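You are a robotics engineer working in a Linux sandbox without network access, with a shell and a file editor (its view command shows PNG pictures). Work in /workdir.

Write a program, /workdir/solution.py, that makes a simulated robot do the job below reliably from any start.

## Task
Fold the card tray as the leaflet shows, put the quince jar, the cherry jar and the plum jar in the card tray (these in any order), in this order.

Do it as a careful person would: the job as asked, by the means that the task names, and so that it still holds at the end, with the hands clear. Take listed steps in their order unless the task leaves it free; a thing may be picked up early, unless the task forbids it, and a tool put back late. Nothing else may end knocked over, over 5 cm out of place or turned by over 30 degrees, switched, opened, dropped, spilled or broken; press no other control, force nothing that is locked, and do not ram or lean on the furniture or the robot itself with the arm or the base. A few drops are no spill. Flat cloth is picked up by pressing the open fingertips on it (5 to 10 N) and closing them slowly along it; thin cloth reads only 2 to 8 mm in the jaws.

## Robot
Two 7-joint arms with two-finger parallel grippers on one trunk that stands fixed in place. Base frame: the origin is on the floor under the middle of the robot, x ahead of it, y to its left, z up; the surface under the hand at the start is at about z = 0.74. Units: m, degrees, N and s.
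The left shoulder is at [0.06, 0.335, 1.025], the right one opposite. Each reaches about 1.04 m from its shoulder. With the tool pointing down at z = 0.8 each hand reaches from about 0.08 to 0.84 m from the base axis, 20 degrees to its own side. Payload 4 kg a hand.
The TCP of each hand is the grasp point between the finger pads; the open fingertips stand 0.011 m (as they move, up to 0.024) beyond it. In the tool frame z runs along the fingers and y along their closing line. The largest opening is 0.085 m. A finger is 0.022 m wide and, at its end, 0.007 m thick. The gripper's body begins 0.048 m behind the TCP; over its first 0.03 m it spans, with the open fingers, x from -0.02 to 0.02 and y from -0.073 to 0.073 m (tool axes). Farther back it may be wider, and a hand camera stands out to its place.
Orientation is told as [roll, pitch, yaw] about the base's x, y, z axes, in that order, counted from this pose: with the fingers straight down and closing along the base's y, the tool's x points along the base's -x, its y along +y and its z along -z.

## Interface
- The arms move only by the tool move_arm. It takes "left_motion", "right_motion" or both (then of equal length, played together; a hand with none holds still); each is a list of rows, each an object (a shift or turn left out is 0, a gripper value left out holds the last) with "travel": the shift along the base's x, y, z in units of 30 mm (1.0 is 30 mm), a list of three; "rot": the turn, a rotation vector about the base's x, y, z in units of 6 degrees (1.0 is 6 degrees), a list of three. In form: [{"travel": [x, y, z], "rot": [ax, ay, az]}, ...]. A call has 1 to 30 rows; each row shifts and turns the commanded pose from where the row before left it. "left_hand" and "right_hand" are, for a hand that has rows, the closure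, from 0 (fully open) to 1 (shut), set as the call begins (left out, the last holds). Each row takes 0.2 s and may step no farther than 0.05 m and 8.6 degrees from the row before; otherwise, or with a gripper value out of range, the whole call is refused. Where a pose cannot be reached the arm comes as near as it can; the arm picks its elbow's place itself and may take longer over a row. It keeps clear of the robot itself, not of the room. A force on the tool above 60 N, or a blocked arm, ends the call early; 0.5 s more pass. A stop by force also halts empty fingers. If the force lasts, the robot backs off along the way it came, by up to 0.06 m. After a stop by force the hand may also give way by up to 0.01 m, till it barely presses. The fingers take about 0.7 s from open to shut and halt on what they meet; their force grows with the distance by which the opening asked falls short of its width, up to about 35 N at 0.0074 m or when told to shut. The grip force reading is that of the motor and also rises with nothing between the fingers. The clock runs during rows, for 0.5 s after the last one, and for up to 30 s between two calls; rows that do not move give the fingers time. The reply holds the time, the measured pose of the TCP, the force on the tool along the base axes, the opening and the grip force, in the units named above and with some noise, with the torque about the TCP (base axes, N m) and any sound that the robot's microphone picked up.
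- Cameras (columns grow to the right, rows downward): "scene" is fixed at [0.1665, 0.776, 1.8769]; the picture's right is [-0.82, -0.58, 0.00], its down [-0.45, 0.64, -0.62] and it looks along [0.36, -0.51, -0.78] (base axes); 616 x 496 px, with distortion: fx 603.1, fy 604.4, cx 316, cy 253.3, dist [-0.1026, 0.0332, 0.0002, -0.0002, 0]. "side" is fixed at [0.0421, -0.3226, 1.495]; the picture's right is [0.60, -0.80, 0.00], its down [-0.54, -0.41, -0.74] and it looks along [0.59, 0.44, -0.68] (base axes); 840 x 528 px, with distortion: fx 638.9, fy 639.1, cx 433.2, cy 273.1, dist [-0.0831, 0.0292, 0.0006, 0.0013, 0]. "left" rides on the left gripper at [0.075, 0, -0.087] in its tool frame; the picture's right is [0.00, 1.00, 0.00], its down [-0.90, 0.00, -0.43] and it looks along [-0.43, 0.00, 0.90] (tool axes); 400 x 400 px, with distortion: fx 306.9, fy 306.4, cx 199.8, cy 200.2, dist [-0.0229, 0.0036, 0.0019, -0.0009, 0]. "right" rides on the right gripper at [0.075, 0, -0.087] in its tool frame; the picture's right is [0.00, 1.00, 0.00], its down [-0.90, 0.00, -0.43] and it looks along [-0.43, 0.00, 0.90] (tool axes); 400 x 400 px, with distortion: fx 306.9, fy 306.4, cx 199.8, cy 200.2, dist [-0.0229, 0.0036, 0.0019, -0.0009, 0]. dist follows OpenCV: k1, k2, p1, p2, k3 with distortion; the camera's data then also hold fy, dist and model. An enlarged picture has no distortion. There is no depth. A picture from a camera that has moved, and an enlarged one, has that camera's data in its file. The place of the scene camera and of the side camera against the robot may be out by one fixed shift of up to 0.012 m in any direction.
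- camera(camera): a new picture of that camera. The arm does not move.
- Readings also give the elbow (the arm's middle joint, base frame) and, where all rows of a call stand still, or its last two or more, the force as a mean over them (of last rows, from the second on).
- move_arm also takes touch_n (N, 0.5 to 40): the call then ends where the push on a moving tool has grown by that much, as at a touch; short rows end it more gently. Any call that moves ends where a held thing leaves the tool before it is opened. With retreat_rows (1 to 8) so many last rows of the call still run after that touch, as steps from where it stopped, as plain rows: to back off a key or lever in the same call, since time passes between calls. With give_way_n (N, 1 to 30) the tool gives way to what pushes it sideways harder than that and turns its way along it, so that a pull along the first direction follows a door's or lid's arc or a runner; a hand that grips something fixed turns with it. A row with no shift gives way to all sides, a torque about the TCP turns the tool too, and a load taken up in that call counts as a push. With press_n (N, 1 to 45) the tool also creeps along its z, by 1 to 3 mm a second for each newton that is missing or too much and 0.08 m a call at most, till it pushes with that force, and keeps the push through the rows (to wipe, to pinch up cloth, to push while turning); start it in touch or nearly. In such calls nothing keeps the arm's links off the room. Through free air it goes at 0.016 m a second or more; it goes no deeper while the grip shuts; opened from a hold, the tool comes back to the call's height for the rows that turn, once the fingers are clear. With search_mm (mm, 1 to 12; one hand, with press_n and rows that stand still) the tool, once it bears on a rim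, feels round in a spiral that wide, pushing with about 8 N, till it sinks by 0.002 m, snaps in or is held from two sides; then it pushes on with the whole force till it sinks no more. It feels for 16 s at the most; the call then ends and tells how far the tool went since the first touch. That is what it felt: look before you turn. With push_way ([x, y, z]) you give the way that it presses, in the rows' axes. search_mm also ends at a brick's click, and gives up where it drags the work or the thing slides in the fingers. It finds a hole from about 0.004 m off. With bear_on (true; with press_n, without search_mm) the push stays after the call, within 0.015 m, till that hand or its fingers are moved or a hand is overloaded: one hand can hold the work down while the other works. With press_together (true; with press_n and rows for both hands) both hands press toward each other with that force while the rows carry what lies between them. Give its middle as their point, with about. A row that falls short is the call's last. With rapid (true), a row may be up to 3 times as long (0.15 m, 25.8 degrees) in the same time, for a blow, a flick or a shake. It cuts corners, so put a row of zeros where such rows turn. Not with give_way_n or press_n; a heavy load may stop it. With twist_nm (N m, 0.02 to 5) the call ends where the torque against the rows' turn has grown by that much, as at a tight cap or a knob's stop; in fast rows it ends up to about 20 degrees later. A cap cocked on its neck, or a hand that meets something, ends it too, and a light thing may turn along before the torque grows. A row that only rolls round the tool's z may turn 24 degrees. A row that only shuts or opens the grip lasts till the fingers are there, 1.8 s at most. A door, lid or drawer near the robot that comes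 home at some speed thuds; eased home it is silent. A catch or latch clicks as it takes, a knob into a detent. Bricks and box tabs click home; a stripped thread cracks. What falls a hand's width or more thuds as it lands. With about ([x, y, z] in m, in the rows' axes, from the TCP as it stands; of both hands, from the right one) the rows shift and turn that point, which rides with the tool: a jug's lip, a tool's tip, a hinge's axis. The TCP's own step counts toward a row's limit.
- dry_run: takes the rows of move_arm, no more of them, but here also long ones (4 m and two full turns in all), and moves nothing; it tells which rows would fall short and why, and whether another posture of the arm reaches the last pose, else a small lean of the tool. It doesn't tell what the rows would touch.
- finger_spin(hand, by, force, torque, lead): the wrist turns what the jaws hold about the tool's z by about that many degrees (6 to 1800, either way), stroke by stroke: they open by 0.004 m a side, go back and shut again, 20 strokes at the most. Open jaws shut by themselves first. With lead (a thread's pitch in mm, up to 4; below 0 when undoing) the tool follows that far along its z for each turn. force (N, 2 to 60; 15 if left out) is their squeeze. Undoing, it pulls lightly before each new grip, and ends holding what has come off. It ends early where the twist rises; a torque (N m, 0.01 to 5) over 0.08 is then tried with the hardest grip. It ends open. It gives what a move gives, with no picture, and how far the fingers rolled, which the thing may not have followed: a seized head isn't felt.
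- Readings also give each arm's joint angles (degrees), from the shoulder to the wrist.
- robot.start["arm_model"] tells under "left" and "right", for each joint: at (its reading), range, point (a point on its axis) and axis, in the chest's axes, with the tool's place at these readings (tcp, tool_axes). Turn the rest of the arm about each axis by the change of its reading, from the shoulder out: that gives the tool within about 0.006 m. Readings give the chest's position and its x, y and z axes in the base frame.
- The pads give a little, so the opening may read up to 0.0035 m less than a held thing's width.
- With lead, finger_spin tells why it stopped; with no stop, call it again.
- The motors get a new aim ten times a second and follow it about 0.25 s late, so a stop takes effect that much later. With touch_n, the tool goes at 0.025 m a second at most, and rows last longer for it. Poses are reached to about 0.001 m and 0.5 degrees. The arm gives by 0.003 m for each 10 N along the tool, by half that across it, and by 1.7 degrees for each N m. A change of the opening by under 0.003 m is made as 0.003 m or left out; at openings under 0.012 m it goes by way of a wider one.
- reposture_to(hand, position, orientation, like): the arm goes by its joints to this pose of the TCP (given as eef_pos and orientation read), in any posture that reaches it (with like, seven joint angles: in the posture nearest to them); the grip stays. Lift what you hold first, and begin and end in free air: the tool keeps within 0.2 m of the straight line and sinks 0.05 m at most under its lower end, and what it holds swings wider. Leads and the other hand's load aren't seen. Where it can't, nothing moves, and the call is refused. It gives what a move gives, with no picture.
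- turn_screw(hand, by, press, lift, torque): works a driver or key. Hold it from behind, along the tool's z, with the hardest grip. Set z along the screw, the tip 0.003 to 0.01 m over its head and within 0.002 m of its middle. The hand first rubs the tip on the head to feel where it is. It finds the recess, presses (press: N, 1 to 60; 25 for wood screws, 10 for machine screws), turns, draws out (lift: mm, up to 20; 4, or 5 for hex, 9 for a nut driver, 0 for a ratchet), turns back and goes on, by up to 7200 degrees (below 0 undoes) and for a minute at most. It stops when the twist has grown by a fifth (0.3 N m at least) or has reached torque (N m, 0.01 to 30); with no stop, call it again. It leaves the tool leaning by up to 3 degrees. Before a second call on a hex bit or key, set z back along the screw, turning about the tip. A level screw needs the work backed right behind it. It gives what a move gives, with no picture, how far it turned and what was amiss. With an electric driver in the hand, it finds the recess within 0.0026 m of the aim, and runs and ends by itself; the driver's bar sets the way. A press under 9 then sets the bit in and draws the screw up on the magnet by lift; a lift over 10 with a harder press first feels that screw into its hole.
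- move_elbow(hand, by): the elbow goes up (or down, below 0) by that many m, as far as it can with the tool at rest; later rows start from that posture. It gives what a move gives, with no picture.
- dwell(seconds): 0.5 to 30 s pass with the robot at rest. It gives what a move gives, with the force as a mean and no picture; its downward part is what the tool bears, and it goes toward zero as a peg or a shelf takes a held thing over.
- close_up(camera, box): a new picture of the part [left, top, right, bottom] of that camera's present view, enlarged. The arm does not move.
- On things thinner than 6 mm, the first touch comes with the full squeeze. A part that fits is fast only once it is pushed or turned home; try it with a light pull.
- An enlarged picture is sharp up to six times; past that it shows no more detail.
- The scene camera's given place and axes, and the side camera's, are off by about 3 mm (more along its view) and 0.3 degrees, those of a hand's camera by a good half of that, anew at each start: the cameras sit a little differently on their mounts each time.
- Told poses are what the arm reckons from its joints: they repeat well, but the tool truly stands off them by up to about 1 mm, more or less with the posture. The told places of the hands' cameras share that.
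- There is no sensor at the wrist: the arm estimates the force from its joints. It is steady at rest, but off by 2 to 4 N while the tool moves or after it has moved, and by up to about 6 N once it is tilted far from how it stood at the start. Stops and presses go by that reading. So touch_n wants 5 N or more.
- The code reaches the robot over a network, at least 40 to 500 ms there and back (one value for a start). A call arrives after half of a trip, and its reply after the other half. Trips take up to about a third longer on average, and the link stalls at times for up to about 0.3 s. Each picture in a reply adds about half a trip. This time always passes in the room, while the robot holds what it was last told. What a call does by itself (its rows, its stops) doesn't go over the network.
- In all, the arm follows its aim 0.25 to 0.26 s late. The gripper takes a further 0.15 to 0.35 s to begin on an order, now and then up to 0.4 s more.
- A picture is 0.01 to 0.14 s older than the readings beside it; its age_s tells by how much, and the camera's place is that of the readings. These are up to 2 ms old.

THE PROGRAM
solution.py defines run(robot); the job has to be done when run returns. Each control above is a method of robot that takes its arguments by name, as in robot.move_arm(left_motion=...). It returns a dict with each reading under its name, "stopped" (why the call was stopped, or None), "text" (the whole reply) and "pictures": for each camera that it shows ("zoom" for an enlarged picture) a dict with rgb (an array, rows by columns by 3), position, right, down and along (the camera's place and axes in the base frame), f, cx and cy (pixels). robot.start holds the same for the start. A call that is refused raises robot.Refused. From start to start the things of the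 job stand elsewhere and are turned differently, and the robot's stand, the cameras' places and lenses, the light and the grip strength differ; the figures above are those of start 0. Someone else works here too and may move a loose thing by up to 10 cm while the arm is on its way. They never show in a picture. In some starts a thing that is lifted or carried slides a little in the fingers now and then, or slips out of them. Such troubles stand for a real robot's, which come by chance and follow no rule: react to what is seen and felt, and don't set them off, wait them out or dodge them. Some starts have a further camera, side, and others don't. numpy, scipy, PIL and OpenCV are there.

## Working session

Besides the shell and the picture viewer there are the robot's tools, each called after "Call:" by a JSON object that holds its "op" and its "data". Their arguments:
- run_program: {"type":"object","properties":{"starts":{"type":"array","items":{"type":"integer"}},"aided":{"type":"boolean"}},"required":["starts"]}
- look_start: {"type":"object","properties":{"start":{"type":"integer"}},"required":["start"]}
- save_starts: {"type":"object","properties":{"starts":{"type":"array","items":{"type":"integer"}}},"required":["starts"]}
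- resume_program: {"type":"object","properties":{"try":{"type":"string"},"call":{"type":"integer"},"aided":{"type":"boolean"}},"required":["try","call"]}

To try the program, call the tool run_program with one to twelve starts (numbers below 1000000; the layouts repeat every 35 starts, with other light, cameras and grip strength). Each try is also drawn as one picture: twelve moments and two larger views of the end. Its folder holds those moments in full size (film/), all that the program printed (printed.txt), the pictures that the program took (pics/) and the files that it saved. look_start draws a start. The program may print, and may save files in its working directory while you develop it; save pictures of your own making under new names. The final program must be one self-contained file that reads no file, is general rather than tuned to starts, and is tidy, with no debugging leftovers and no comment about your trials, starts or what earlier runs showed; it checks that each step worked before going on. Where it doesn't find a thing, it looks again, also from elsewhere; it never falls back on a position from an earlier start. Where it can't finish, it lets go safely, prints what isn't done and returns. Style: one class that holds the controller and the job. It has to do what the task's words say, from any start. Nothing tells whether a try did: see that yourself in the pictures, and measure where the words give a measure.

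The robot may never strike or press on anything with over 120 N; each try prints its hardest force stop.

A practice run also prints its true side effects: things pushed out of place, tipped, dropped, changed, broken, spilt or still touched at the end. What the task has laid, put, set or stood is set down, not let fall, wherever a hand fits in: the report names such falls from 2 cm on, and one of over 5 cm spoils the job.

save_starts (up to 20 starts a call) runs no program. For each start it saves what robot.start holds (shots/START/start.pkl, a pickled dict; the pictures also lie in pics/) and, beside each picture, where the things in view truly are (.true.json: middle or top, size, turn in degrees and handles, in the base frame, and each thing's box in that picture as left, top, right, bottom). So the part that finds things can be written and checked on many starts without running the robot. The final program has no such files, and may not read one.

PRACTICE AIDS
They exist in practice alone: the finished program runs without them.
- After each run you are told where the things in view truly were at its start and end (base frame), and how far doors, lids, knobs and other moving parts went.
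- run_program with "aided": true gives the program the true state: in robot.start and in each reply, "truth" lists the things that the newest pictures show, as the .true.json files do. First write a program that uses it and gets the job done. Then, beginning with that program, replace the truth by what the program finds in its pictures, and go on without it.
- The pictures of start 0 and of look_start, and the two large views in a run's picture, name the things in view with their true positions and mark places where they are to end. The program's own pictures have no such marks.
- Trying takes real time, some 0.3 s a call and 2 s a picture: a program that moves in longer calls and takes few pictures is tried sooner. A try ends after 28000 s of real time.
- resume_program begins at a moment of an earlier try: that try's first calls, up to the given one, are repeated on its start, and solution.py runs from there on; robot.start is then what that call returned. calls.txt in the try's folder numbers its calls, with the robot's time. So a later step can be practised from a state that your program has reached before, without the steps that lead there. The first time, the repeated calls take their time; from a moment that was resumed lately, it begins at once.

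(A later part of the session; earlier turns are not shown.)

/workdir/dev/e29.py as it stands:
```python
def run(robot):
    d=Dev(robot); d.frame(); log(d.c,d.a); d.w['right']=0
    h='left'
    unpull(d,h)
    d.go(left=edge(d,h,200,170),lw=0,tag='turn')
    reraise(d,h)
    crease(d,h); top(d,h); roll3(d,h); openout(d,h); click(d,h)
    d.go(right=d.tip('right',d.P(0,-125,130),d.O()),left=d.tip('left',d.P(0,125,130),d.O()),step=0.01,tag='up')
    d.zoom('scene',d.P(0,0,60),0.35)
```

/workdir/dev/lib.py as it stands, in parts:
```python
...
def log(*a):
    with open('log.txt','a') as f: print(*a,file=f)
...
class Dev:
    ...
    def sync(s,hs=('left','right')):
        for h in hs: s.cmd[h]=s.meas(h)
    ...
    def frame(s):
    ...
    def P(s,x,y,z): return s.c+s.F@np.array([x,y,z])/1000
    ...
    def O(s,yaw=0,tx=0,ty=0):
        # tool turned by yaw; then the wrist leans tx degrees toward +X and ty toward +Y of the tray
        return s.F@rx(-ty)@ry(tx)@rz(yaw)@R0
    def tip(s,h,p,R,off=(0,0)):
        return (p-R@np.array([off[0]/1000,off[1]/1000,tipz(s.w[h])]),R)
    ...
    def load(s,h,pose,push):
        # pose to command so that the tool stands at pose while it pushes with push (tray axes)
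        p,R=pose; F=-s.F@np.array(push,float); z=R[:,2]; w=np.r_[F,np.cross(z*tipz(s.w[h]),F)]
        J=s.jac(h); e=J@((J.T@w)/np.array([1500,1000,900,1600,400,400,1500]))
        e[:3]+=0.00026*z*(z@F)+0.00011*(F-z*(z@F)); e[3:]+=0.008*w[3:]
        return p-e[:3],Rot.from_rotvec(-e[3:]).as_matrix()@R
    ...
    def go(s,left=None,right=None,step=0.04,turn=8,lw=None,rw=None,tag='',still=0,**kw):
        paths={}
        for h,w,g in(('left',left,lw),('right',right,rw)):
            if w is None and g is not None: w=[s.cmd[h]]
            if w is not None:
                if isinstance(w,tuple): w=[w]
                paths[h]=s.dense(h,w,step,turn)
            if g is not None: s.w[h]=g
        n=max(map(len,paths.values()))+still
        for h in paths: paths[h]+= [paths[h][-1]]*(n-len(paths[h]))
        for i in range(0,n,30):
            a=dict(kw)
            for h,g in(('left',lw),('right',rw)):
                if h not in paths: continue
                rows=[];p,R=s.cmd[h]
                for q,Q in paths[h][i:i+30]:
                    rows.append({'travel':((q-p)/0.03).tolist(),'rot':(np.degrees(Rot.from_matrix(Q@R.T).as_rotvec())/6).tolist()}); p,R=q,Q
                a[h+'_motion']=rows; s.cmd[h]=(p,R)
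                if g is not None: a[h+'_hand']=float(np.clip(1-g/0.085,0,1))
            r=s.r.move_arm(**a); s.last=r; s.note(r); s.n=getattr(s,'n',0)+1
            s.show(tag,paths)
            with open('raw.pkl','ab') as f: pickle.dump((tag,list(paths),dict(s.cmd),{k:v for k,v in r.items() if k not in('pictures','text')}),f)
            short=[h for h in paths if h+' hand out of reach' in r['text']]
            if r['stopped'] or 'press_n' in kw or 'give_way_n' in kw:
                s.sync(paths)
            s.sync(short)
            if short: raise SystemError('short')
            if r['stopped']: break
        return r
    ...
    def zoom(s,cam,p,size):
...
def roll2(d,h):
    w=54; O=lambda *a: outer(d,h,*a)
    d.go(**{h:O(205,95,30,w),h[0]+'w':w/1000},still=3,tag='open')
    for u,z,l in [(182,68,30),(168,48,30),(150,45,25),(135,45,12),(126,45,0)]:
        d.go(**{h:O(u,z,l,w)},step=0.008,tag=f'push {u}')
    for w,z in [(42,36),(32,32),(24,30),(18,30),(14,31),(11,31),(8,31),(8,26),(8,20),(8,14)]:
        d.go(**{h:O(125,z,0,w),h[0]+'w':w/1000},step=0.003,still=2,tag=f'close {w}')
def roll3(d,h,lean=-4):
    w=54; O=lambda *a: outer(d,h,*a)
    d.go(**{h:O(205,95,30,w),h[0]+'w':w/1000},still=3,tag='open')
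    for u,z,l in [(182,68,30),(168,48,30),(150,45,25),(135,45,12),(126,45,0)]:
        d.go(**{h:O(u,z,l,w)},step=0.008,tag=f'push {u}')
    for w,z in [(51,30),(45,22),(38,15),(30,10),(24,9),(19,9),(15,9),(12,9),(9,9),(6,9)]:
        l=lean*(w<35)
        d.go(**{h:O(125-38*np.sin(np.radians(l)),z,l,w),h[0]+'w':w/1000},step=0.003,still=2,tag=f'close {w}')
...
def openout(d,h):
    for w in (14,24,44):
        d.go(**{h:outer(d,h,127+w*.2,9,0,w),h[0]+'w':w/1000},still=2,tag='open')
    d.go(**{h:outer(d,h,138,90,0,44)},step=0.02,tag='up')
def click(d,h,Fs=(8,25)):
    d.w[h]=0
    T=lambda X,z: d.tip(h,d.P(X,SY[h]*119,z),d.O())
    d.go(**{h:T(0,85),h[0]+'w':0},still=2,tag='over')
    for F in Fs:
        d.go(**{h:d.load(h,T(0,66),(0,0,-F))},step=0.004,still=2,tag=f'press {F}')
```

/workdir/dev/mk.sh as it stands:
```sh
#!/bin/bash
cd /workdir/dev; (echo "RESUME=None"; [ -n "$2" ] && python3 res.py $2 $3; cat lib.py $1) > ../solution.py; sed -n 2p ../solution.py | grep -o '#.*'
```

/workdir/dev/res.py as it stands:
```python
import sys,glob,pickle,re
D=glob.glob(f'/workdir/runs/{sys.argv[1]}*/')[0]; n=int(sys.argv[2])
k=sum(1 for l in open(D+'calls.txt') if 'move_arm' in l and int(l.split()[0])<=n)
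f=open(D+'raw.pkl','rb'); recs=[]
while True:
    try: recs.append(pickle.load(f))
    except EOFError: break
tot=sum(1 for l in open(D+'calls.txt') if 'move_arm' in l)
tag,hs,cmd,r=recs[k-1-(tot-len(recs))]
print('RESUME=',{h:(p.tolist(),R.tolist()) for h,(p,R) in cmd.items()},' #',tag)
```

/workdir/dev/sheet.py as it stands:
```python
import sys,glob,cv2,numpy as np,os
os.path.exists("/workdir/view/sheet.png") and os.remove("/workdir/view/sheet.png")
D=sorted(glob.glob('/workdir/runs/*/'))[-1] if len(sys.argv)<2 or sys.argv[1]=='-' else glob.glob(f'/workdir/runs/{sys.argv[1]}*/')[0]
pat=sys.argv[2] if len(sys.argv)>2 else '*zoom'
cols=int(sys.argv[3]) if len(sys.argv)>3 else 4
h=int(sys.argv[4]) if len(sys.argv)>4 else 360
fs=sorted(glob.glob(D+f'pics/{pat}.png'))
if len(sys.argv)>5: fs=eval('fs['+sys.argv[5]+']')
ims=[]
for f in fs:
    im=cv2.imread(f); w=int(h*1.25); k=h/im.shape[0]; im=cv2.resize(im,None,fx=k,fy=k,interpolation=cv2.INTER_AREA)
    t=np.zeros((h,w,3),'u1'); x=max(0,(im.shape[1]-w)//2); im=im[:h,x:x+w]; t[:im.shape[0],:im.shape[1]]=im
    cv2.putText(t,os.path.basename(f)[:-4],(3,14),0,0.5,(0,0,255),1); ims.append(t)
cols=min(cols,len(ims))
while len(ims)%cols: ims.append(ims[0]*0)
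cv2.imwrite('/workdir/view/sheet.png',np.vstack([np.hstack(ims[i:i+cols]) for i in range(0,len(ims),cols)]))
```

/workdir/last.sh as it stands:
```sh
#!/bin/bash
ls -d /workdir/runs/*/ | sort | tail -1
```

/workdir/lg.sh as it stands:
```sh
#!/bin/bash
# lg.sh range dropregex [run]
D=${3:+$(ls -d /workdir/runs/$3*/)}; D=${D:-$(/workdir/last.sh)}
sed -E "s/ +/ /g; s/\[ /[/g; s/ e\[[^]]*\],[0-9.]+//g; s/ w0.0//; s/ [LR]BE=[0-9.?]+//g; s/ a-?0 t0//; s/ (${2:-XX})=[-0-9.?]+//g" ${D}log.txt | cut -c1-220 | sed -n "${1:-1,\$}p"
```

```bash
cd /workdir; ./lg.sh '1,$' 'RFE|ROW|RIW|RWT'; python3 dev/sheet.py - '*zoom' 2 500
```

```text
[0.497 0.079 0.74 ] -9.0
[1] unbear L tip[5. 119.1 70. ] F[0.2 0.5 -1.2] w49.2 FW=88.0 BW=87.2 LFE=83.4 LOW=37.1 LWT=1.2 LIW=25.7 |[0 0 2] 
[2] unbear L tip[4. 118.5 79.9] F[-0.4 1.4 -0.7] w49.2 FW=88.0 BW=87.2 LFE=83.4 LOW=37.1 LWT=1.2 LIW=25.7 |[0 0 2] 
[3] off L tip[4.2 77.8 178.3] F[-0.3 1.6 0.6] w49.2 FW=88.0 BW=87.2 LFE=83.4 LOW=37.1 LWT=1.2 LIW=25.7 |[0 0 2] 
[4] turn L tip[5.3 205.6 178.1] F[0.6 0.7 0.7] FW=88.0 BW=87.2 LFE=83.4 LOW=37.1 LWT=1.2 LIW=25.7 |[0 0 2] 
[5] again L tip[5.1 233. 33.9] F[-0.3 1.9 3.1] FW=88.0 BW=87.2 LFE=83.4 LOW=37.1 LWT=1.2 LIW=25.7 |[0 0 2] 
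[6] up L tip[5. 129.4 110.7] F[0.9 2.1 1.9] FW=88.0 BW=87.2 LFE=88.5 LOW=78.0 LWT=2.9 LIW=29.3 |[0 0 2] 
[7] slide L tip[5.3 132.4 100.2] F[0.7 1.5 2.3] FW=88.0 BW=87.3 LFE=88.5 LOW=77.9 LWT=3.5 LIW=31.1 |[0 0 2] 
[8] slide L tip[4.4 135. 88.6] F[0.6 2.8 1.8] FW=88.0 BW=87.3 LFE=88.6 LOW=79.7 LWT=3.6 LIW=31.3 |[0 0 2] 
[9] up L tip[5. 124.2 89.4] F[-0.4 3.2 2.5] FW=88.0 BW=87.4 LFE=89.3 LOW=86.5 LWT=3.6 LIW=31.1 |[0 0 1] 
[10] crease 15 L tip[4.1 121.2 88.8] F[-0.5 3.8 1.5] FW=88.0 BW=87.4 LFE=89.5 LOW=88.6 LWT=3.6 LIW=31.1 |[0 0 2] 
[11] crease 27 L tip[4.3 115.6 87.6] F[-0.1 4.1 2.8] FW=88.0 BW=87.5 LFE=89.9 LOW=90.3 LWT=5.0 LIW=33.9 |[0 0 1] 
[12] crease 38 L tip[4.2 113.5 85.2] F[0.3 4. 4.5] FW=88.0 BW=87.5 LFE=89.9 LOW=90.3 LWT=6.9 LIW=38.3 |[0 0 1] 
[13] crease 50 L tip[3.9 111.1 82.5] F[0.5 4. 5.2] FW=88.0 BW=87.5 LFE=90.0 LOW=90.4 LWT=9.4 LIW=44.0 |[0 0 1] 
[14] crease 62 L tip[4.2 109.6 80. ] F[0.4 2.5 7. ] FW=88.0 BW=87.5 LFE=90.0 LOW=90.4 LWT=11.5 LIW=49.9 |[0 0 1] 
[15] top 12 L tip[4. 110. 74.9] F[0.2 1.3 6.8] FW=88.0 BW=87.5 LFE=89.4 LOW=88.2 LWT=13.4 LIW=66.5 |[0 0 1] 
[16] top 15 L tip[4. 110.5 72. ] F[1.1 1. 7.4] FW=88.0 BW=87.5 LFE=89.3 LOW=87.2 LWT=13.4 LIW=78.4 |[0 0 1] 
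[17] top 18 L tip[4. 111.2 69.4] F[0.6 0.6 9. ] FW=88.0 BW=87.5 LFE=89.3 LOW=86.6 LWT=13.4 LIW=89.6 |[0 0 1] 
[18] top 24 L tip[3. 114.5 65.7] F[0.6 1. 7.6] FW=88.0 BW=87.5 LFE=89.0 LOW=83.7 LWT=12.4 LIW=110.3 |[0 0 1] 
[19] release L tip[4.2 195.5 117.8] F[-1. 1.9 -0.2] FW=88.0 BW=87.5 LFE=85.4 LOW=49.3 LWT=1.5 LIW=60.1 |[0 0 2] 
[20] open L tip[4.4 180.3 117.2] F[1.4 0.8 2.9] w54.4 FW=88.0 BW=87.5 LFE=85.4 LOW=49.3 LWT=1.5 LIW=60.1 |[0 0 2] 
[21] push 182 L tip[4.2 157.5 89.1] F[-0.4 2.4 3.3] w54.4 FW=88.0 BW=87.5 LFE=85.4 LOW=49.3 LWT=1.5 LIW=60.1 |[0 0 2] 
[22] push 168 L tip[4.9 144.7 70.5] F[0.9 4.7 6.1] w54.8 FW=88.0 BW=87.5 LFE=85.3 LOW=48.9 LWT=1.5 LIW=60.2 |[1 0 1] 
[23] push 150 L tip[5. 129.4 74.6] F[-5. 11.5 20.5] w58.3 g13 FW=88.0 BW=87.5 LFE=87.2 LOW=65.2 LWT=1.5 LIW=58.9 |[1 0 1] 
[24] push 135 L tip[5.4 108.4 73.8] F[-5.3 7.5 27.9] w60.0 g17 FW=88.0 BW=87.5 LFE=88.9 LOW=82.0 LWT=1.7 LIW=55.3 |[1 0 1] 
[25] push 126 L tip[5.8 104.6 66.1] F[-5.5 15.1 24.6] w58.8 g17 FW=88.0 BW=87.5 LFE=90.2 LOW=90.5 LWT=10.8 LIW=38.6 |[1 0 1] 
[26] close 51 L tip[5.6 104.6 52.9] F[-2.6 12.6 15.2] w82.3 g15 FW=88.0 BW=87.5 LFE=90.2 LOW=90.5 LWT=12.6 LIW=53.4 |[1 0 1] 
[27] close 45 L tip[5.6 104.9 51.5] F[-4.2 10.8 26. ] w83.5 g14 FW=88.0 BW=87.5 LFE=90.1 LOW=90.5 LWT=12.2 LIW=55.2 |[1 0 1] 
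[28] close 38 L tip[5.5 105.7 50.7] F[-5.7 6.4 34.2] w84.4 g12 FW=88.0 BW=87.5 LFE=90.1 LOW=90.4 LWT=10.8 LIW=56.7 |[1 0 1] 
[29] close 30 L tip[5.6 108.4 49.8] F[-9.3 2.2 41.2] w85.2 g11 FW=88.0 BW=87.5 LFE=89.6 LOW=89.6 LWT=9.2 LIW=63.0 |[1 0 1] 
[30] close 24 L tip[5.7 112.5 49.4] F[-8.9 3.9 40.8] w85.2 g11 FW=88.0 BW=87.5 LFE=89.3 LOW=86.4 LWT=9.1 LIW=66.4 |[1 0 1] 
[31] close 19 L tip[5.8 116.2 49.1] F[-8.5 5.4 38.8] w85.2 g12 FW=88.0 BW=87.5 LFE=89.0 LOW=83.4 LWT=9.1 LIW=69.4 |[1 0 1] 
[32] close 15 L tip[5.9 120.9 48.4] F[-7. 7.3 37.8] w85.2 g12 FW=88.0 BW=87.5 LFE=88.6 LOW=79.4 LWT=9.1 LIW=73.3 |[1 0 1] 
[33] close 12 L tip[6. 122.7 48.1] F[-7.3 8.3 36.6] w85.2 g11 FW=88.0 BW=87.5 LFE=88.5 LOW=77.6 LWT=9.1 LIW=75.1 |[1 0 1] 
[34] close 9 L tip[5.9 125. 47.7] F[-7.1 9.5 36.6] w85.2 g11 FW=88.0 BW=87.5 LFE=88.3 LOW=76.0 LWT=9.1 LIW=76.8 |[1 0 1] 
[35] close 6 L tip[5.5 127.7 46.8] F[-6.5 10.4 34.2] w85.2 g11 FW=88.0 BW=87.6 LFE=88.1 LOW=73.5 LWT=9.1 LIW=79.2 |[1 0 1] 
[36] open L tip[6. 127.2 47.6] F[-7.6 12.8 36.8] w85.2 g11 FW=88.0 BW=87.6 LFE=88.0 LOW=73.2 LWT=7.6 LIW=77.3 |[1 0 1] 
[37] open L tip[6. 122.8 48.9] F[-7.4 11.4 38.3] w85.2 g11 FW=88.0 BW=87.6 LFE=88.4 LOW=76.8 LWT=6.9 LIW=74.3 |[1 0 1] 
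[38] open L tip[5.9 112.9 50.1] F[-8.3 8.5 45.8] w85.2 g10 FW=88.0 BW=87.6 LFE=89.2 LOW=85.3 LWT=5.3 LIW=67.6 |[1 0 1] 
[39] up L tip[4.5 115.2 90.1] F[0.6 1. -0.1] w44.4 FW=88.0 BW=87.6 LFE=87.1 LOW=63.3 LWT=1.1 LIW=59.1 |[1 -1 1] stopped in row 5 (left hand): the held thing left the tool
[40] over L tip[0.3 118.9 84.9] F[0.4 0.4 1.6] w2.9 FW=88.0 BW=87.6 LFE=83.5 LOW=37.7 LWT=-0.7 LIW=52.5 |[-2 -60 2] 
[41] press 8 L tip[-0. 119.2 62.2] F[-0.5 1.2 1.7] w2.9 FW=88.0 BW=87.6 LFE=75.3 LOW=16.9 LWT=1.6 LIW=71.3 |[-2 -71 2] 
[42] press 25 L tip[-2.2 120.4 53.6] F[1.7 1. 2.2] w2.9 FW=88.0 BW=87.6 LFE=73.6 LOW=9.3 LWT=2.5 LIW=78.3 |[-3 -71 2] 
[43] up L tip[1.1 125.3 129.9] F[-0.6 0.6 -1.3] w2.9 R tip[2.5 -121.6 142.9] F[1.3 -0.8 -0.3] FW=87.8 BW=87.6 LFE=73.8 LOW=16.0 LWT=1.6 LIW=59.8 |[0 -56 29] a0 t13 
```

```bash
cd /workdir; sed -i "s/    h='left'/    h='left'; d.sync(['left']); d.w['left']=0.05/" dev/e29.py; python3 - <<'E'
s=open('/workdir/dev/lib.py').read()
s=s.replace("""            s.sync(short)
""","""            if r['stopped']: s.sync()
            s.sync(short)
""")
open('/workdir/dev/lib.py','w').write(s)
E
dev/mk.sh e29.py 045 154
```

```text
# press 25
```

Call:
{"op": "resume_program", "data": {"try": "045_start20", "call": 154, "aided": true}}

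```text
start 20: the program ran to its end; ended at 426 s after 45 calls; force stops 0; side effects: none; picture: runs/047_start20/film.png
truly, at the start (base frame, m): card tray middle [0.498, 0.08, 0.741], turned -98.0 degrees; quince jar middle [0.54, 0.473, 0.776], turned -148.0 degrees; card tray inside top [0.502, 0.08, 0.743], turned -98.0 degrees; cherry jar middle [0.515, -0.421, 0.776], turned -160.0 degrees; plum jar middle [0.5, -0.311, 0.776], turned -101.0 degrees; card tray front wall middle [0.401, 0.095, 0.741], turned to 0.0 degrees (shut 90.0, open 0.0); card tray left front ear middle [0.424, 0.243, 0.741], turned to 0.0 degrees (shut 90.0, open 0.0); card tray left outer wall middle [0.52, 0.234, 0.741], turned to 0.0 degrees (shut 90.0, open 0.0); card tray right inner wall middle [0.465, -0.141, 0.741], turned to 0.0 degrees (shut 90.0, open 0.0); card tray left wall top middle [0.525, 0.268, 0.741], turned to 0.0 degrees (shut 90.0, open 0.0); card tray right wall top middle [0.47, -0.108, 0.741], turned to 0.0 degrees (shut 90.0, open 0.0); card tray back wall middle [0.595, 0.066, 0.741], turned to 0.0 degrees (shut 90.0, open 0.0); card tray left inner wall middle [0.53, 0.302, 0.741], turned to 0.0 degrees (shut 90.0, open 0.0); card tray left back ear middle [0.615, 0.215, 0.741], turned to 0.0 degrees (shut 90.0, open 0.0); card tray right outer wall middle [0.475, -0.073, 0.741], turned to 0.0 degrees (shut 90.0, open 0.0); card tray right front ear middle [0.38, -0.054, 0.741], turned to 0.0 degrees (shut 90.0, open 0.0)
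truly, at the end (base frame, m): card tray middle [0.496, 0.075, 0.741], turned -99.0 degrees; quince jar middle [0.528, 0.414, 0.767], turned 169.0 degrees; card tray inside top [0.5, 0.074, 0.743], turned -99.0 degrees; cherry jar middle [0.515, -0.421, 0.776], turned -160.0 degrees; plum jar middle [0.5, -0.311, 0.776], turned -101.0 degrees; card tray left inner wall middle [0.52, 0.219, 0.81], turned to 52.6 degrees (shut 90.0, open 0.0); card tray right wall top middle [0.477, -0.044, 0.805], turned to 90.3 degrees (shut 90.0, open 0.0); card tray left wall top middle [0.524, 0.243, 0.787], turned to 46.3 degrees (shut 90.0, open 0.0); card tray right inner wall middle [0.478, -0.04, 0.773], turned to 89.0 degrees (shut 90.0, open 0.0); card tray right outer wall middle [0.477, -0.047, 0.773], turned to 89.6 degrees (shut 90.0, open 0.0); card tray right front ear middle [0.44, -0.038, 0.773], turned to 89.6 degrees (shut 90.0, open 0.0); card tray left front ear middle [0.479, 0.202, 0.773], turned to 84.3 degrees (shut 90.0, open 0.0); card tray left back ear middle [0.551, 0.189, 0.771], turned to 87.6 degrees (shut 90.0, open 0.0); card tray left outer wall middle [0.52, 0.22, 0.763], turned to 41.9 degrees (shut 90.0, open 0.0); card tray back wall middle [0.562, 0.065, 0.773], turned to 91.0 degrees (shut 90.0, open 0.0); card tray front wall middle [0.43, 0.086, 0.773], turned to 88.1 degrees (shut 90.0, open 0.0)
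truly, parts that move: card tray front wall turns from 90 (shut) to 0 (open) degrees: 0 at the start, 0 to 88.1 on the way, 88.1 at the end; card tray left front ear turns from 90 (shut) to 0 (open) degrees: 0 at the start, 0 to 90.1 on the way, 84.3 at the end; card tray left outer wall turns from 90 (shut) to 0 (open) degrees: 0 at the start, 0 to 90.4 on the way, 41.9 at the end; card tray right inner wall turns from 90 (shut) to 0 (open) degrees: 0 at the start, 0 to 90.6 on the way, 89 at the end; card tray left wall top turns from 90 (shut) to 0 (open) degrees: 0 at the start, 0 to 98.1 on the way, 46.3 at the end; card tray right wall top turns from 90 (shut) to 0 (open) degrees: 0 at the start, 0 to 90.3 on the way, 90.3 at the end; card tray back wall turns from 90 (shut) to 0 (open) degrees: 0 at the start, 0 to 91.2 on the way, 91 at the end; card tray left inner wall turns from 90 (shut) to 0 (open) degrees: 0 at the start, 0 to 96.9 on the way, 52.6 at the end
```

```bash
cd /workdir; ./lg.sh '5,$' 'RFE|ROW|RIW|RWT|FW|BW'; python3 dev/sheet.py - '*zoom' 2 500
```

```text
[4] turn L tip[-0.3 208.5 167.1] F[0.2 0.5 -0.1] LFE=83.3 LOW=37.1 LWT=1.2 LIW=25.7 |[0 0 2] 
[5] again L tip[0.9 236. 23.8] F[-0. -1.2 8. ] LFE=83.3 LOW=37.1 LWT=1.2 LIW=25.7 |[0 0 2] 
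[6] up L tip[0.6 132.4 100.4] F[0.7 1.1 1.7] LFE=88.5 LOW=78.7 LWT=2.7 LIW=28.9 |[0 0 2] 
[7] slide L tip[0.5 135.7 90. ] F[0.9 1.6 1.5] LFE=88.5 LOW=78.8 LWT=3.2 LIW=30.0 |[0 0 2] 
[8] slide L tip[0.9 138.4 79. ] F[0.5 3.7 1.3] LFE=88.8 LOW=80.9 LWT=3.1 LIW=29.9 |[0 0 1] 
[9] up L tip[0.3 127.8 79.4] F[0.4 4.1 1.3] LFE=89.5 LOW=88.5 LWT=3.1 LIW=29.9 |[0 0 1] 
[10] crease 15 L tip[0.2 124.7 78.5] F[0.6 5. 1.7] LFE=90.0 LOW=90.4 LWT=4.3 LIW=30.6 |[0 0 1] 
[11] crease 27 L tip[0.1 121.2 76.9] F[0.8 8.3 3.7] LFE=90.1 LOW=90.4 LWT=9.5 LIW=37.0 |[0 0 1] 
[12] crease 38 L tip[-0.1 119.5 75.6] F[1.9 8.7 6.5] LFE=90.1 LOW=90.4 LWT=12.5 LIW=41.0 |[0 0 1] 
[13] crease 50 L tip[-0.2 117.6 73.7] F[1.5 8.8 9.4] LFE=90.1 LOW=90.4 LWT=19.5 LIW=46.2 |[0 0 1] 
[14] crease 62 L tip[-0.1 114.7 70.9] F[1. 7.9 9.9] LFE=90.1 LOW=90.4 LWT=37.5 LIW=46.2 |[0 0 1] 
[15] top 12 L tip[-0.3 113.4 68.6] F[0.8 3.4 14.2] LFE=90.0 LOW=90.4 LWT=51.8 LIW=40.8 |[0 0 1] 
[16] top 15 L tip[-0.2 112.2 65.7] F[1.6 2.4 15.1] LFE=89.6 LOW=90.0 LWT=75.1 LIW=31.5 |[0 0 1] 
[17] top 18 L tip[-0.2 113.4 62.6] F[1.2 2.2 15.9] LFE=89.5 LOW=88.5 LWT=97.8 LIW=28.9 |[0 0 1] 
[18] top 24 L tip[-0.3 113.7 62.4] F[1.8 0.5 21.1] LFE=89.5 LOW=88.4 LWT=98.1 LIW=28.8 |[0 0 1] 
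[19] release L tip[-0.7 198.2 107.3] F[0.4 0.6 -0.9] LFE=85.5 LOW=50.0 LWT=55.8 LIW=25.8 |[0 0 2] 
[20] open L tip[-0.6 183.4 106.4] F[0.7 2.1 2.8] w54.4 LFE=85.5 LOW=49.9 LWT=55.8 LIW=25.8 |[0 0 2] 
[21] push 182 L tip[-0.7 160.4 78.8] F[-0.3 1.6 3. ] w54.4 LFE=85.5 LOW=49.9 LWT=55.8 LIW=25.8 |[0 0 2] 
[22] push 168 L tip[-0.3 145.9 58.9] F[0.3 1.8 4.3] w54.4 LFE=85.6 LOW=50.6 LWT=74.2 LIW=31.9 |[0 0 1] 
[23] push 150 L tip[-0.7 127.6 54. ] F[1.1 2.7 3.4] w54.4 LFE=87.2 LOW=65.2 LWT=78.3 LIW=33.3 |[0 0 1] 
[24] push 135 L tip[0.3 109.9 52.5] F[-1.1 3.8 9.1] w55.9 g4 LFE=88.3 LOW=76.3 LWT=71.7 LIW=41.3 |[0 0 1] 
[25] push 126 L tip[0.3 101.1 49.9] F[-2.6 7.9 13.3] w59.2 g20 LFE=89.2 LOW=85.8 LWT=17.1 LIW=96.1 |[0 0 1] 
[26] close 51 L tip[1. 97.6 41.8] F[-2.1 1.1 21.7] w67.9 g19 LFE=89.3 LOW=86.4 LWT=16.3 LIW=96.9 |[0 0 1] 
[27] close 45 L tip[0.9 105.4 26.2] F[0.5 4.1 10.1] w58.8 g10 LFE=89.3 LOW=86.7 LWT=40.6 LIW=77.6 |[0 0 1] 
[28] close 38 L tip[0.8 108.3 20.1] F[0.5 3. 9.4] w59.5 g7 LFE=89.0 LOW=83.8 LWT=44.1 LIW=77.8 |[0 0 1] 
[29] close 30 L tip[1.5 114. 16.3] F[1.2 2.2 11.5] w60.4 g5 LFE=88.8 LOW=81.8 LWT=47.8 LIW=78.8 |[0 0 1] 
[30] close 24 L tip[1.5 114.3 15.7] F[1.4 -1.1 11.1] w60.7 g6 LFE=88.9 LOW=81.9 LWT=47.7 LIW=79.3 |[0 0 1] 
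[31] close 19 L tip[1.4 115. 15.8] F[1.4 -3.5 10.7] w59.5 g8 LFE=88.9 LOW=82.1 LWT=46.6 LIW=81.1 |[0 0 1] 
[32] close 15 L tip[1.3 115.1 15.8] F[2.1 -7.3 9.6] w59.2 g8 LFE=88.9 LOW=82.2 LWT=46.3 LIW=81.7 |[0 0 1] 
[33] close 12 L tip[1.3 115.2 15.8] F[2.5 -8.6 9.3] w58.8 g8 LFE=88.9 LOW=82.3 LWT=46.3 LIW=81.7 |[0 0 1] 
[34] close 9 L tip[1.3 115.2 15.8] F[2.6 -10.1 9.2] w58.8 g7 LFE=88.9 LOW=82.3 LWT=46.3 LIW=81.8 |[0 0 1] 
[35] close 6 L tip[0.7 116.5 16.7] F[0.3 1.6 5. ] w56.4 g7 LFE=88.9 LOW=82.8 LWT=45.6 LIW=83.7 |[0 1 1] stopped in row 2 (left hand): the held thing left the tool
[36] open L tip[1.8 122.2 16.3] F[0.7 -0.5 10.2] w55.6 g5 LFE=88.9 LOW=82.8 LWT=46.1 LIW=83.2 |[0 9 2] 
[37] open L tip[1.7 120.2 14.7] F[2.4 1.6 8.3] w54.8 LFE=89.2 LOW=85.3 LWT=54.9 LIW=82.1 |[0 9 1] 
[38] open L tip[1. 114.4 10.4] F[1.9 2.1 5.9] w50.4 g10 LFE=90.0 LOW=90.4 LWT=82.0 LIW=83.4 |[0 8 1] 
[39] up L tip[0.4 116.3 87.6] F[-0.7 2.5 -0.1] w35.5 LFE=88.8 LOW=81.4 LWT=57.6 LIW=66.3 |[0 10 19] a0 t8 stopped in row 5 (left hand): the held thing left the tool
[40] over L tip[0.2 119.4 85.2] F[-0.3 1.1 0.5] LFE=84.0 LOW=40.3 LWT=48.2 LIW=55.0 |[0 -4 1] 
[41] press 8 L tip[-1.1 119.7 64.6] F[-0.7 1.2 7.1] LFE=83.9 LOW=39.8 LWT=58.4 LIW=64.5 |[0 -4 1] 
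[42] press 25 L tip[-1.1 119.7 63.9] F[-0.2 1.9 21.3] LFE=83.9 LOW=39.6 LWT=58.4 LIW=64.6 |[0 -4 1] 
[43] up L tip[0.9 124.9 130.3] F[-0.1 1.2 -0.5] R tip[0.1 -125. 130.4] F[1.3 -0.7 -0.6] w0.0 LFE=84.3 LOW=41.9 LWT=46.3 LIW=52.6 |[0 -4 1] 
```

```bash
cd /workdir; python3 - <<'E'
s=open('/workdir/dev/lib.py').read()
s=s.replace("""    for u,z,l in [(182,68,30),(168,48,30),(150,45,25),(135,45,12),(126,45,0)]:
        d.go(**{h:O(u,z,l,w)},step=0.008,tag=f'push {u}')
    for w,z in [(51,30)""","""    for u,z,l in [(182,68,30),(168,48,30),(152,51,30),(138,53,30),(125,54,30),(124,51,20),(124,48,10),(124,45,0)]:
        d.go(**{h:O(u,z,l,w)},step=0.008,tag=f'push {u}')
    for w,z in [(51,30)""")
open('/workdir/dev/lib.py','w').write(s)
E
cat > dev/e30.py <<'E'
def run(robot):
    d=Dev(robot); d.frame(); log(d.c,d.a); d.w['right']=0;d.w['left']=0
    h='left'
    roll3(d,h); openout(d,h); click(d,h)
    d.go(right=d.tip('right',d.P(0,-125,130),d.O()),left=d.tip('left',d.P(0,125,130),d.O()),step=0.01,tag='up')
    d.zoom('scene',d.P(0,0,60),0.35)
E
dev/mk.sh e30.py 047 173
```

```text
# release
```

Call:
{"op": "resume_program", "data": {"try": "047_start20", "call": 173, "aided": true}}

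```text
start 20: the program ran to its end; ended at 430 s after 29 calls; force stops 0; side effects: none; picture: runs/048_start20/film.png
truly, at the start (base frame, m): card tray middle [0.498, 0.08, 0.741], turned -98.0 degrees; quince jar middle [0.54, 0.473, 0.776], turned -148.0 degrees; card tray inside top [0.502, 0.08, 0.743], turned -98.0 degrees; cherry jar middle [0.515, -0.421, 0.776], turned -160.0 degrees; plum jar middle [0.5, -0.311, 0.776], turned -101.0 degrees; card tray front wall middle [0.401, 0.095, 0.741], turned to 0.0 degrees (shut 90.0, open 0.0); card tray left front ear middle [0.424, 0.243, 0.741], turned to 0.0 degrees (shut 90.0, open 0.0); card tray left outer wall middle [0.52, 0.234, 0.741], turned to 0.0 degrees (shut 90.0, open 0.0); card tray right inner wall middle [0.465, -0.141, 0.741], turned to 0.0 degrees (shut 90.0, open 0.0); card tray left wall top middle [0.525, 0.268, 0.741], turned to 0.0 degrees (shut 90.0, open 0.0); card tray right wall top middle [0.47, -0.108, 0.741], turned to 0.0 degrees (shut 90.0, open 0.0); card tray back wall middle [0.595, 0.066, 0.741], turned to 0.0 degrees (shut 90.0, open 0.0); card tray left inner wall middle [0.53, 0.302, 0.741], turned to 0.0 degrees (shut 90.0, open 0.0); card tray left back ear middle [0.615, 0.215, 0.741], turned to 0.0 degrees (shut 90.0, open 0.0); card tray right outer wall middle [0.475, -0.073, 0.741], turned to 0.0 degrees (shut 90.0, open 0.0); card tray right front ear middle [0.38, -0.054, 0.741], turned to 0.0 degrees (shut 90.0, open 0.0)
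truly, at the end (base frame, m): card tray middle [0.496, 0.084, 0.742], turned -99.0 degrees; quince jar middle [0.528, 0.414, 0.767], turned 169.0 degrees; card tray inside top [0.5, 0.084, 0.743], turned -99.0 degrees; cherry jar middle [0.515, -0.421, 0.776], turned -160.0 degrees; plum jar middle [0.5, -0.311, 0.776], turned -101.0 degrees; card tray left wall top middle [0.514, 0.203, 0.804], turned to 94.8 degrees (shut 90.0, open 0.0); card tray right wall top middle [0.479, -0.034, 0.805], turned to 90.1 degrees (shut 90.0, open 0.0); card tray left outer wall middle [0.515, 0.207, 0.773], turned to 89.6 degrees (shut 90.0, open 0.0); card tray right outer wall middle [0.478, -0.038, 0.773], turned to 89.6 degrees (shut 90.0, open 0.0); card tray left inner wall middle [0.514, 0.2, 0.773], turned to 84.5 degrees (shut 90.0, open 0.0); card tray right inner wall middle [0.479, -0.031, 0.773], turned to 89.2 degrees (shut 90.0, open 0.0); card tray left back ear middle [0.551, 0.198, 0.772], turned to 89.6 degrees (shut 90.0, open 0.0); card tray right front ear middle [0.442, -0.029, 0.772], turned to 89.6 degrees (shut 90.0, open 0.0); card tray left front ear middle [0.478, 0.209, 0.772], turned to 89.6 degrees (shut 90.0, open 0.0); card tray back wall middle [0.563, 0.074, 0.773], turned to 89.3 degrees (shut 90.0, open 0.0); card tray front wall middle [0.43, 0.094, 0.773], turned to 89.3 degrees (shut 90.0, open 0.0)
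truly, parts that move: card tray front wall turns from 90 (shut) to 0 (open) degrees: 0 at the start, 0 to 89.3 on the way, 89.3 at the end; card tray left front ear turns from 90 (shut) to 0 (open) degrees: 0 at the start, 0 to 90.1 on the way, 89.6 at the end; card tray left outer wall turns from 90 (shut) to 0 (open) degrees: 0 at the start, 0 to 90.4 on the way, 89.6 at the end; card tray right inner wall turns from 90 (shut) to 0 (open) degrees: 0 at the start, 0 to 90.6 on the way, 89.2 at the end; card tray left wall top turns from 90 (shut) to 0 (open) degrees: 0 at the start, 0 to 98.4 on the way, 94.8 at the end; card tray right wall top turns from 90 (shut) to 0 (open) degrees: 0 at the start, 0 to 90.1 on the way, 90.1 at the end; card tray back wall turns from 90 (shut) to 0 (open) degrees: 0 at the start, 0 to 89.3 on the way, 89.3 at the end; card tray left inner wall turns from 90 (shut) to 0 (open) degrees: 0 at the start, 0 to 98.8 on the way, 84.5 at the end
```

```bash
cd /workdir; ./lg.sh '2,$' 'RFE|ROW|RIW|RWT|FW|BW'; python3 dev/sheet.py - '*zoom' 2 500
```

```text
[1] open L tip[-0.5 183.2 106.1] F[0.4 2.2 2.9] w54.4 LFE=85.5 LOW=49.9 LWT=55.8 LIW=25.8 |[0 0 2] 
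[2] push 182 L tip[-0.6 160.5 79. ] F[-0.5 1.7 3.1] w54.4 LFE=85.5 LOW=49.9 LWT=55.8 LIW=25.8 |[0 0 2] 
[3] push 168 L tip[-0.4 146.9 59.7] F[1.3 2.5 5.1] w54.4 LFE=85.5 LOW=50.4 LWT=73.3 LIW=31.8 |[0 0 1] 
[4] push 152 L tip[0.3 130.3 62.4] F[-0.2 3.1 3.4] w54.4 LFE=86.7 LOW=60.2 LWT=70.7 LIW=31.6 |[0 0 1] 
[5] push 138 L tip[-0.2 116.6 64.5] F[-0.4 3.3 4.1] w54.4 LFE=87.9 LOW=72.2 LWT=64.4 LIW=29.6 |[0 0 1] 
[6] push 125 L tip[0.4 104. 65.3] F[0.3 5.7 4. ] w54.8 LFE=89.2 LOW=85.6 LWT=56.2 LIW=26.6 |[0 0 1] 
[7] push 124 L tip[-0.2 100.7 58.3] F[-0.9 3.8 2.9] w54.4 LFE=89.3 LOW=87.2 LWT=65.3 LIW=28.2 |[0 0 2] 
[8] push 124 L tip[0.5 99.8 50.8] F[0.7 3.2 1.6] w54.8 LFE=89.3 LOW=87.1 LWT=74.4 LIW=32.5 |[0 0 2] 
[9] push 124 L tip[-0.1 99.4 43. ] F[1.2 1.8 2.1] w54.4 LFE=89.4 LOW=87.9 LWT=83.1 LIW=35.5 |[0 0 1] 
[10] close 51 L tip[-0.1 101.5 27.9] F[2.1 0.8 2.7] w49.6 LFE=89.4 LOW=88.2 LWT=93.5 LIW=40.0 |[0 0 1] 
[11] close 45 L tip[0.4 104.3 20. ] F[1.3 1. 3.2] w44.9 LFE=89.5 LOW=88.7 LWT=97.9 LIW=44.4 |[0 0 1] 
[12] close 38 L tip[0.1 108. 13. ] F[1.1 0.3 3.4] w37.9 LFE=89.5 LOW=89.0 LWT=98.3 LIW=53.7 |[0 0 1] 
[13] close 30 L tip[0.4 112.5 10. ] F[-0.7 -1.8 6.5] w31.6 g4 LFE=89.5 LOW=89.3 LWT=98.4 LIW=62.2 |[0 0 1] 
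[14] close 24 L tip[0.8 114.6 9.9] F[-0.6 -1.7 6.6] w24.8 LFE=89.6 LOW=89.6 LWT=81.5 LIW=85.3 |[0 0 1] 
[15] close 19 L tip[0.9 120.4 6. ] F[-0.7 2. 1.7] w18.7 LFE=89.6 LOW=89.6 LWT=80.4 LIW=98.8 |[1 0 1] stopped in row 2 (left hand): the held thing left the tool heard: click, click
[16] close 15 L tip[0.1 120.4 8.2] F[-0.5 2.1 1. ] w14.9 LFE=89.6 LOW=89.6 LWT=80.4 LIW=98.8 |[1 0 1] 
[17] close 12 L tip[-0.2 121.3 7.8] F[-0.7 1.4 1.5] w12.4 LFE=89.6 LOW=89.7 LWT=80.7 LIW=98.8 |[1 0 1] 
[18] close 9 L tip[-0. 122.2 8.3] F[-1.2 0.4 1.9] w10.8 g5 LFE=90.0 LOW=90.4 LWT=81.6 LIW=98.8 |[1 2 2] 
[19] close 6 L tip[-0.1 124.2 9.3] F[0.1 0.6 2.9] w10.3 g14 LFE=90.0 LOW=90.4 LWT=81.6 LIW=98.8 |[0 4 2] 
[20] open L tip[-0.6 123.3 8.5] F[-0.4 1.7 1.1] w14.4 LFE=89.6 LOW=89.6 LWT=81.7 LIW=97.5 |[0 4 1] 
[21] open L tip[-0.6 119.7 8.8] F[-0.5 2.1 1.4] w24.4 LFE=89.6 LOW=89.6 LWT=81.7 LIW=97.5 |[0 4 1] 
[22] open L tip[-0.4 113.7 8.5] F[0.3 2.8 1. ] w44.4 LFE=89.6 LOW=89.6 LWT=81.7 LIW=97.5 |[0 4 1] 
[23] up L tip[-0.1 115.9 89.7] F[-0.2 1. -1.7] w44.4 LFE=89.6 LOW=89.6 LWT=81.7 LIW=97.5 |[0 4 1] 
[24] over L tip[-0.1 119. 84.5] F[-0.3 0.7 -0.1] LFE=89.6 LOW=89.6 LWT=81.7 LIW=97.5 |[0 4 1] 
[25] press 8 L tip[-0.6 119.1 65.5] F[0.1 1.7 9.4] LFE=89.6 LOW=90.0 LWT=81.9 LIW=97.4 |[0 4 1] 
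[26] press 25 L tip[-0.8 119. 64. ] F[-0.3 1.9 22.6] LFE=89.6 LOW=89.7 LWT=94.8 LIW=84.5 |[0 4 1] 
[27] up L tip[0.9 125.1 129.4] F[0.4 0.9 0.9] R tip[0.3 -124.9 129.4] F[1.7 0.2 0.3] w0.0 LFE=89.6 LOW=89.6 LWT=94.8 LIW=84.5 |[-2 5 2] 
```

```bash
cd /workdir; cat dev/ortho.py | head -60; cat dev/kin.py | head -70; ls view; python3 - <<'E'
import json,glob,pickle,numpy as np
for n in range(35):
    T={}
    for f in glob.glob(f'shots/{n}/pics/*.true.json'):
        for t in json.load(open(f))['things']: T[t['name']]=t
    s=pickle.load(open(f'shots/{n}/start.pkl','rb'))
    c=T['card tray']
    o=f"{n:2d} tray {c['centre'][:2]} a={(c['yaw']%180)-90:.0f} {c['size'][:2] if c['size'][:2]!=[0.246,0.133] else ''}"
    for j in('quince','cherry','plum'):
        t=T.get(j+' jar'); o+=f" {j[0]}{t['centre'][:2] if t else None}{t['size'] if t and t['size']!=[0.054,0.054,0.072] else ''}"
    o+=' '+','.join(k[:2] for k in s['pictures'])+' sc'+str(np.round(s['pictures']['scene']['position'],2))+' '+str([k for k in T if 'card tray' not in k and 'jar' not in k])
    print(o)
E
```

```text
import pickle,numpy as np,cv2
out,c0,a=pickle.load(open('/workdir/runs/011_start20//pics.pkl','rb'))
t=np.radians(a); F=np.array([[np.cos(t),-np.sin(t),0],[np.sin(t),np.cos(t),0],[0,0,1]])
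y,x=np.meshgrid(np.arange(-275,-85,0.2),np.arange(-140,140,0.2))
P=c0+np.stack([x,y,0*x+3],-1)@F.T/1000
im=np.zeros(x.shape+(3,),'u1')
for c in out[:5]:
    Q=P-c['position']; z=Q@c['along']; u=(c['cx']+c['f']*(Q@c['right'])/z).astype('f4'); v=(c['cy']+c['f']*(Q@c['down'])/z).astype('f4')
    m=(u>0)&(u<399)&(v>0)&(v<399)
    im[m]=cv2.remap(c['rgb'],u,v,cv2.INTER_CUBIC)[m]
im=np.ascontiguousarray(im.transpose(1,0,2))
for a in range(-140,140,10):
    cv2.line(im,((a+140)*5,0),((a+140)*5,12),(255,0,0),1); cv2.putText(im,str(a),((a+140)*5+1,24),0,0.4,(255,0,0))
for a in range(-270,-85,10):
    cv2.line(im,(0,(a+275)*5),(12,(a+275)*5),(255,0,0),1); cv2.putText(im,str(a),(14,(a+275)*5+4),0,0.4,(255,0,0))
cv2.imwrite('/workdir/view/ortho.png',im[...,::-1])
import pickle,numpy as np
from scipy.spatial.transform import Rotation as Rot
st=pickle.load(open('/workdir/shots/20/start.pkl','rb')); M=st['arm_model']
def fk(h,q):
    m=M[h]; R=np.eye(3); t=np.zeros(3); pts=[];axs=[]
    for p,a,dq in zip(np.array(m['point']),np.array(m['axis']),np.radians(np.array(q)-m['at'])):
        pts.append(R@p+t); axs.append(R@a)
        Q=Rot.from_rotvec(a/np.linalg.norm(a)*dq).as_matrix(); t=t+R@(p-Q@p); R=R@Q
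    tcp=R@np.array(m['tcp'])+t; pts=np.array(pts);axs=np.array(axs)
    J=np.vstack([np.cross(axs,tcp-pts).T,axs.T])
    return tcp+[0,0,1.0248],R@np.array(m['tool_axes']).T,J,pts+[0,0,1.0248]
def raw(D):
    out=[];f=open(D+'/raw.pkl','rb')
    try:
        while 1: out.append(pickle.load(f))
    except EOFError: return out
hand.png
ortho.png
scenes0.png
scenes1.png
scenes2.png
sheet.png
 0 tray [0.611, -0.013] a=29  q[0.62, 0.437] c[0.808, -0.19] p[0.768, -0.283] sc,ri,le,si sc[0.17 0.78 1.88] []
 1 tray [0.614, -0.018] a=-25  q[0.593, 0.339] c[0.619, -0.319] p[0.749, -0.3] sc,ri,le,si sc[0.12 1.34 1.69] []
 2 tray [0.681, 0.056] a=5  q[0.56, 0.27] c[0.683, -0.369] p[0.585, -0.349] sc,ri,le,si sc[0.42 0.68 1.93] []
 3 tray [0.646, -0.155] a=12  q[0.518, 0.135] c[0.581, -0.517] p[0.737, -0.451] sc,ri,le,si sc[0.3  0.49 1.35] []
 4 tray [0.65, -0.044] a=-8  q[0.625, 0.313] c[0.544, -0.328] p[0.769, -0.277] sc,ri,le,si sc[ 0.65 -0.74  1.31] []
 5 tray [0.536, 0.052] a=-31  q[0.668, 0.397] c[0.65, -0.385] p[0.477, -0.305] sc,ri,le,si sc[0.16 0.66 1.42] []
 6 tray [0.53, -0.079] a=-5  q[0.368, 0.153] c[0.365, -0.442] p[0.649, -0.503] sc,ri,le,si sc[-0.14 -1.42  1.8 ] []
 7 tray [0.433, -0.097] a=-1  q[0.501, 0.393] c[0.608, -0.292] p[0.564, -0.56] sc,ri,le,si sc[0.58 1.15 1.57] []
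 8 tray [0.487, 0.026] a=28  q[0.588, 0.311] c[0.413, -0.214] p[0.647, -0.387] sc,ri,le,si sc[0.05 0.28 1.54] []
 9 tray [0.622, 0.092] a=-18  q[0.669, 0.456] c[0.49, -0.27] p[0.621, -0.299] sc,ri,le,si sc[ 0.38 -0.59  1.52] []
10 tray [0.519, -0.106] a=0  q[0.461, 0.215] c[0.374, -0.47] p[0.59, -0.494] sc,ri,le,si sc[-0.05 -0.77  1.38] []
11 tray [0.547, 0.136] a=-6  q[0.464, 0.39] c[0.504, -0.244] p[0.418, -0.217] sc,ri,le,si sc[ 1.03 -0.03  1.61] []
12 tray [0.58, -0.169] a=-15  q[0.474, 0.207] c[0.749, -0.393] p[0.606, -0.431] sc,ri,le,si sc[-0.06 -0.98  2.19] []
13 tray [0.592, -0.007] a=10  q[0.536, 0.417] c[0.605, -0.337] p[0.489, -0.294] sc,ri,le,si sc[0.05 0.68 1.38] []
14 tray [0.657, 0.016] a=6  q[0.601, 0.426] c[0.496, -0.256] p[0.583, -0.45] sc,ri,le,si sc[ 0.54 -0.72  1.61] []
15 tray [0.538, -0.032] a=-25  q[0.563, 0.27] c[0.371, -0.285] p[0.727, -0.324] sc,ri,le,si sc[0.51 0.69 1.43] []
16 tray [0.624, 0.091] a=-18  q[0.463, 0.132] c[0.721, -0.268] p[0.524, -0.277] sc,ri,le,si sc[0.38 1.03 1.54] []
17 tray [0.629, 0.146] a=-38  q[0.559, 0.477] c[0.58, -0.426] p[0.688, -0.263] sc,ri,le,si sc[0.34 0.69 1.59] []
18 tray [0.648, -0.031] a=-5  q[0.578, 0.332] c[0.559, -0.427] p[0.774, -0.288] sc,ri,le,si sc[0.39 0.74 1.41] []
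19 tray [0.586, -0.079] a=-12  q[0.617, 0.379] c[0.496, -0.471] p[0.723, -0.289] sc,ri,le,si sc[ 1.16 -0.07  1.67] []
20 tray [0.498, 0.08] a=-8  q[0.54, 0.473] c[0.515, -0.421] p[0.5, -0.311] sc,ri,le,si sc[ 1.11 -0.03  1.65] []
21 tray [0.527, -0.089] a=-4  q[0.575, 0.307] c[0.637, -0.321] p[0.597, -0.507] sc,ri,le,si sc[ 0.27 -1.13  1.68] []
22 tray [0.522, 0.069] a=-3  q[0.422, 0.354] c[0.668, -0.264] p[0.407, -0.317] sc,ri,le,si sc[ 0.32 -0.7   1.42] []
23 tray [0.656, 0.012] a=21  q[0.546, 0.403] c[0.628, -0.395] p[0.549, -0.291] sc,ri,le,si sc[ 0.46 -0.67  1.52] []
24 tray [0.559, 0.048] a=-2  q[0.567, 0.389] c[0.555, -0.275] p[0.689, -0.302] sc,ri,le,si sc[0.52 0.81 1.96] []
25 tray [0.557, 0.031] a=-24  q[0.543, 0.408] c[0.425, -0.315] p[0.707, -0.336] sc,ri,le,si sc[0.13 0.69 1.37] []
26 tray [0.596, 0.107] a=-31  q[0.542, 0.541] c[0.847, -0.142] p[0.589, -0.257] sc,ri,le,si sc[0.15 1.14 1.61] []
27 tray [0.526, 0.061] a=3  q[0.686, 0.431] c[0.686, -0.25] p[0.566, -0.241] sc,ri,le,si sc[ 0.5  -0.86  1.73] []
28 tray [0.559, 0.042] a=29  q[0.584, 0.355] c[0.469, -0.196] p[0.608, -0.315] sc,ri,le,si sc[ 0.56 -0.7   1.45] []
29 tray [0.548, -0.05] a=-15  q[0.458, 0.337] c[0.457, -0.36] p[0.55, -0.45] sc,ri,le,si sc[1.12 0.06 1.56] []
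30 tray [0.471, 0.098] a=-29  q[0.584, 0.428] c[0.404, -0.224] p[0.603, -0.192] sc,ri,le,si sc[0.42 1.16 1.55] []
31 tray [0.604, 0.078] a=-14  q[0.441, 0.361] c[0.473, -0.253] p[0.562, -0.347] sc,ri,le,si sc[0.33 0.79 1.35] []
32 tray [0.598, -0.019] a=10  q[0.537, 0.407] c[0.55, -0.39] p[0.447, -0.497] sc,ri,le,si sc[0.1  0.73 1.43] []
33 tray [0.496, -0.053] a=-14  q[0.463, 0.364] c[0.573, -0.447] p[0.594, -0.331] sc,ri,le,si sc[1.21 0.12 1.46] []
34 tray [0.531, -0.076] a=29  q[0.645, 0.267] c[0.47, -0.332] p[0.638, -0.367] sc,ri,le,si sc[ 0.38 -0.69  1.49] ['leaflet']
```

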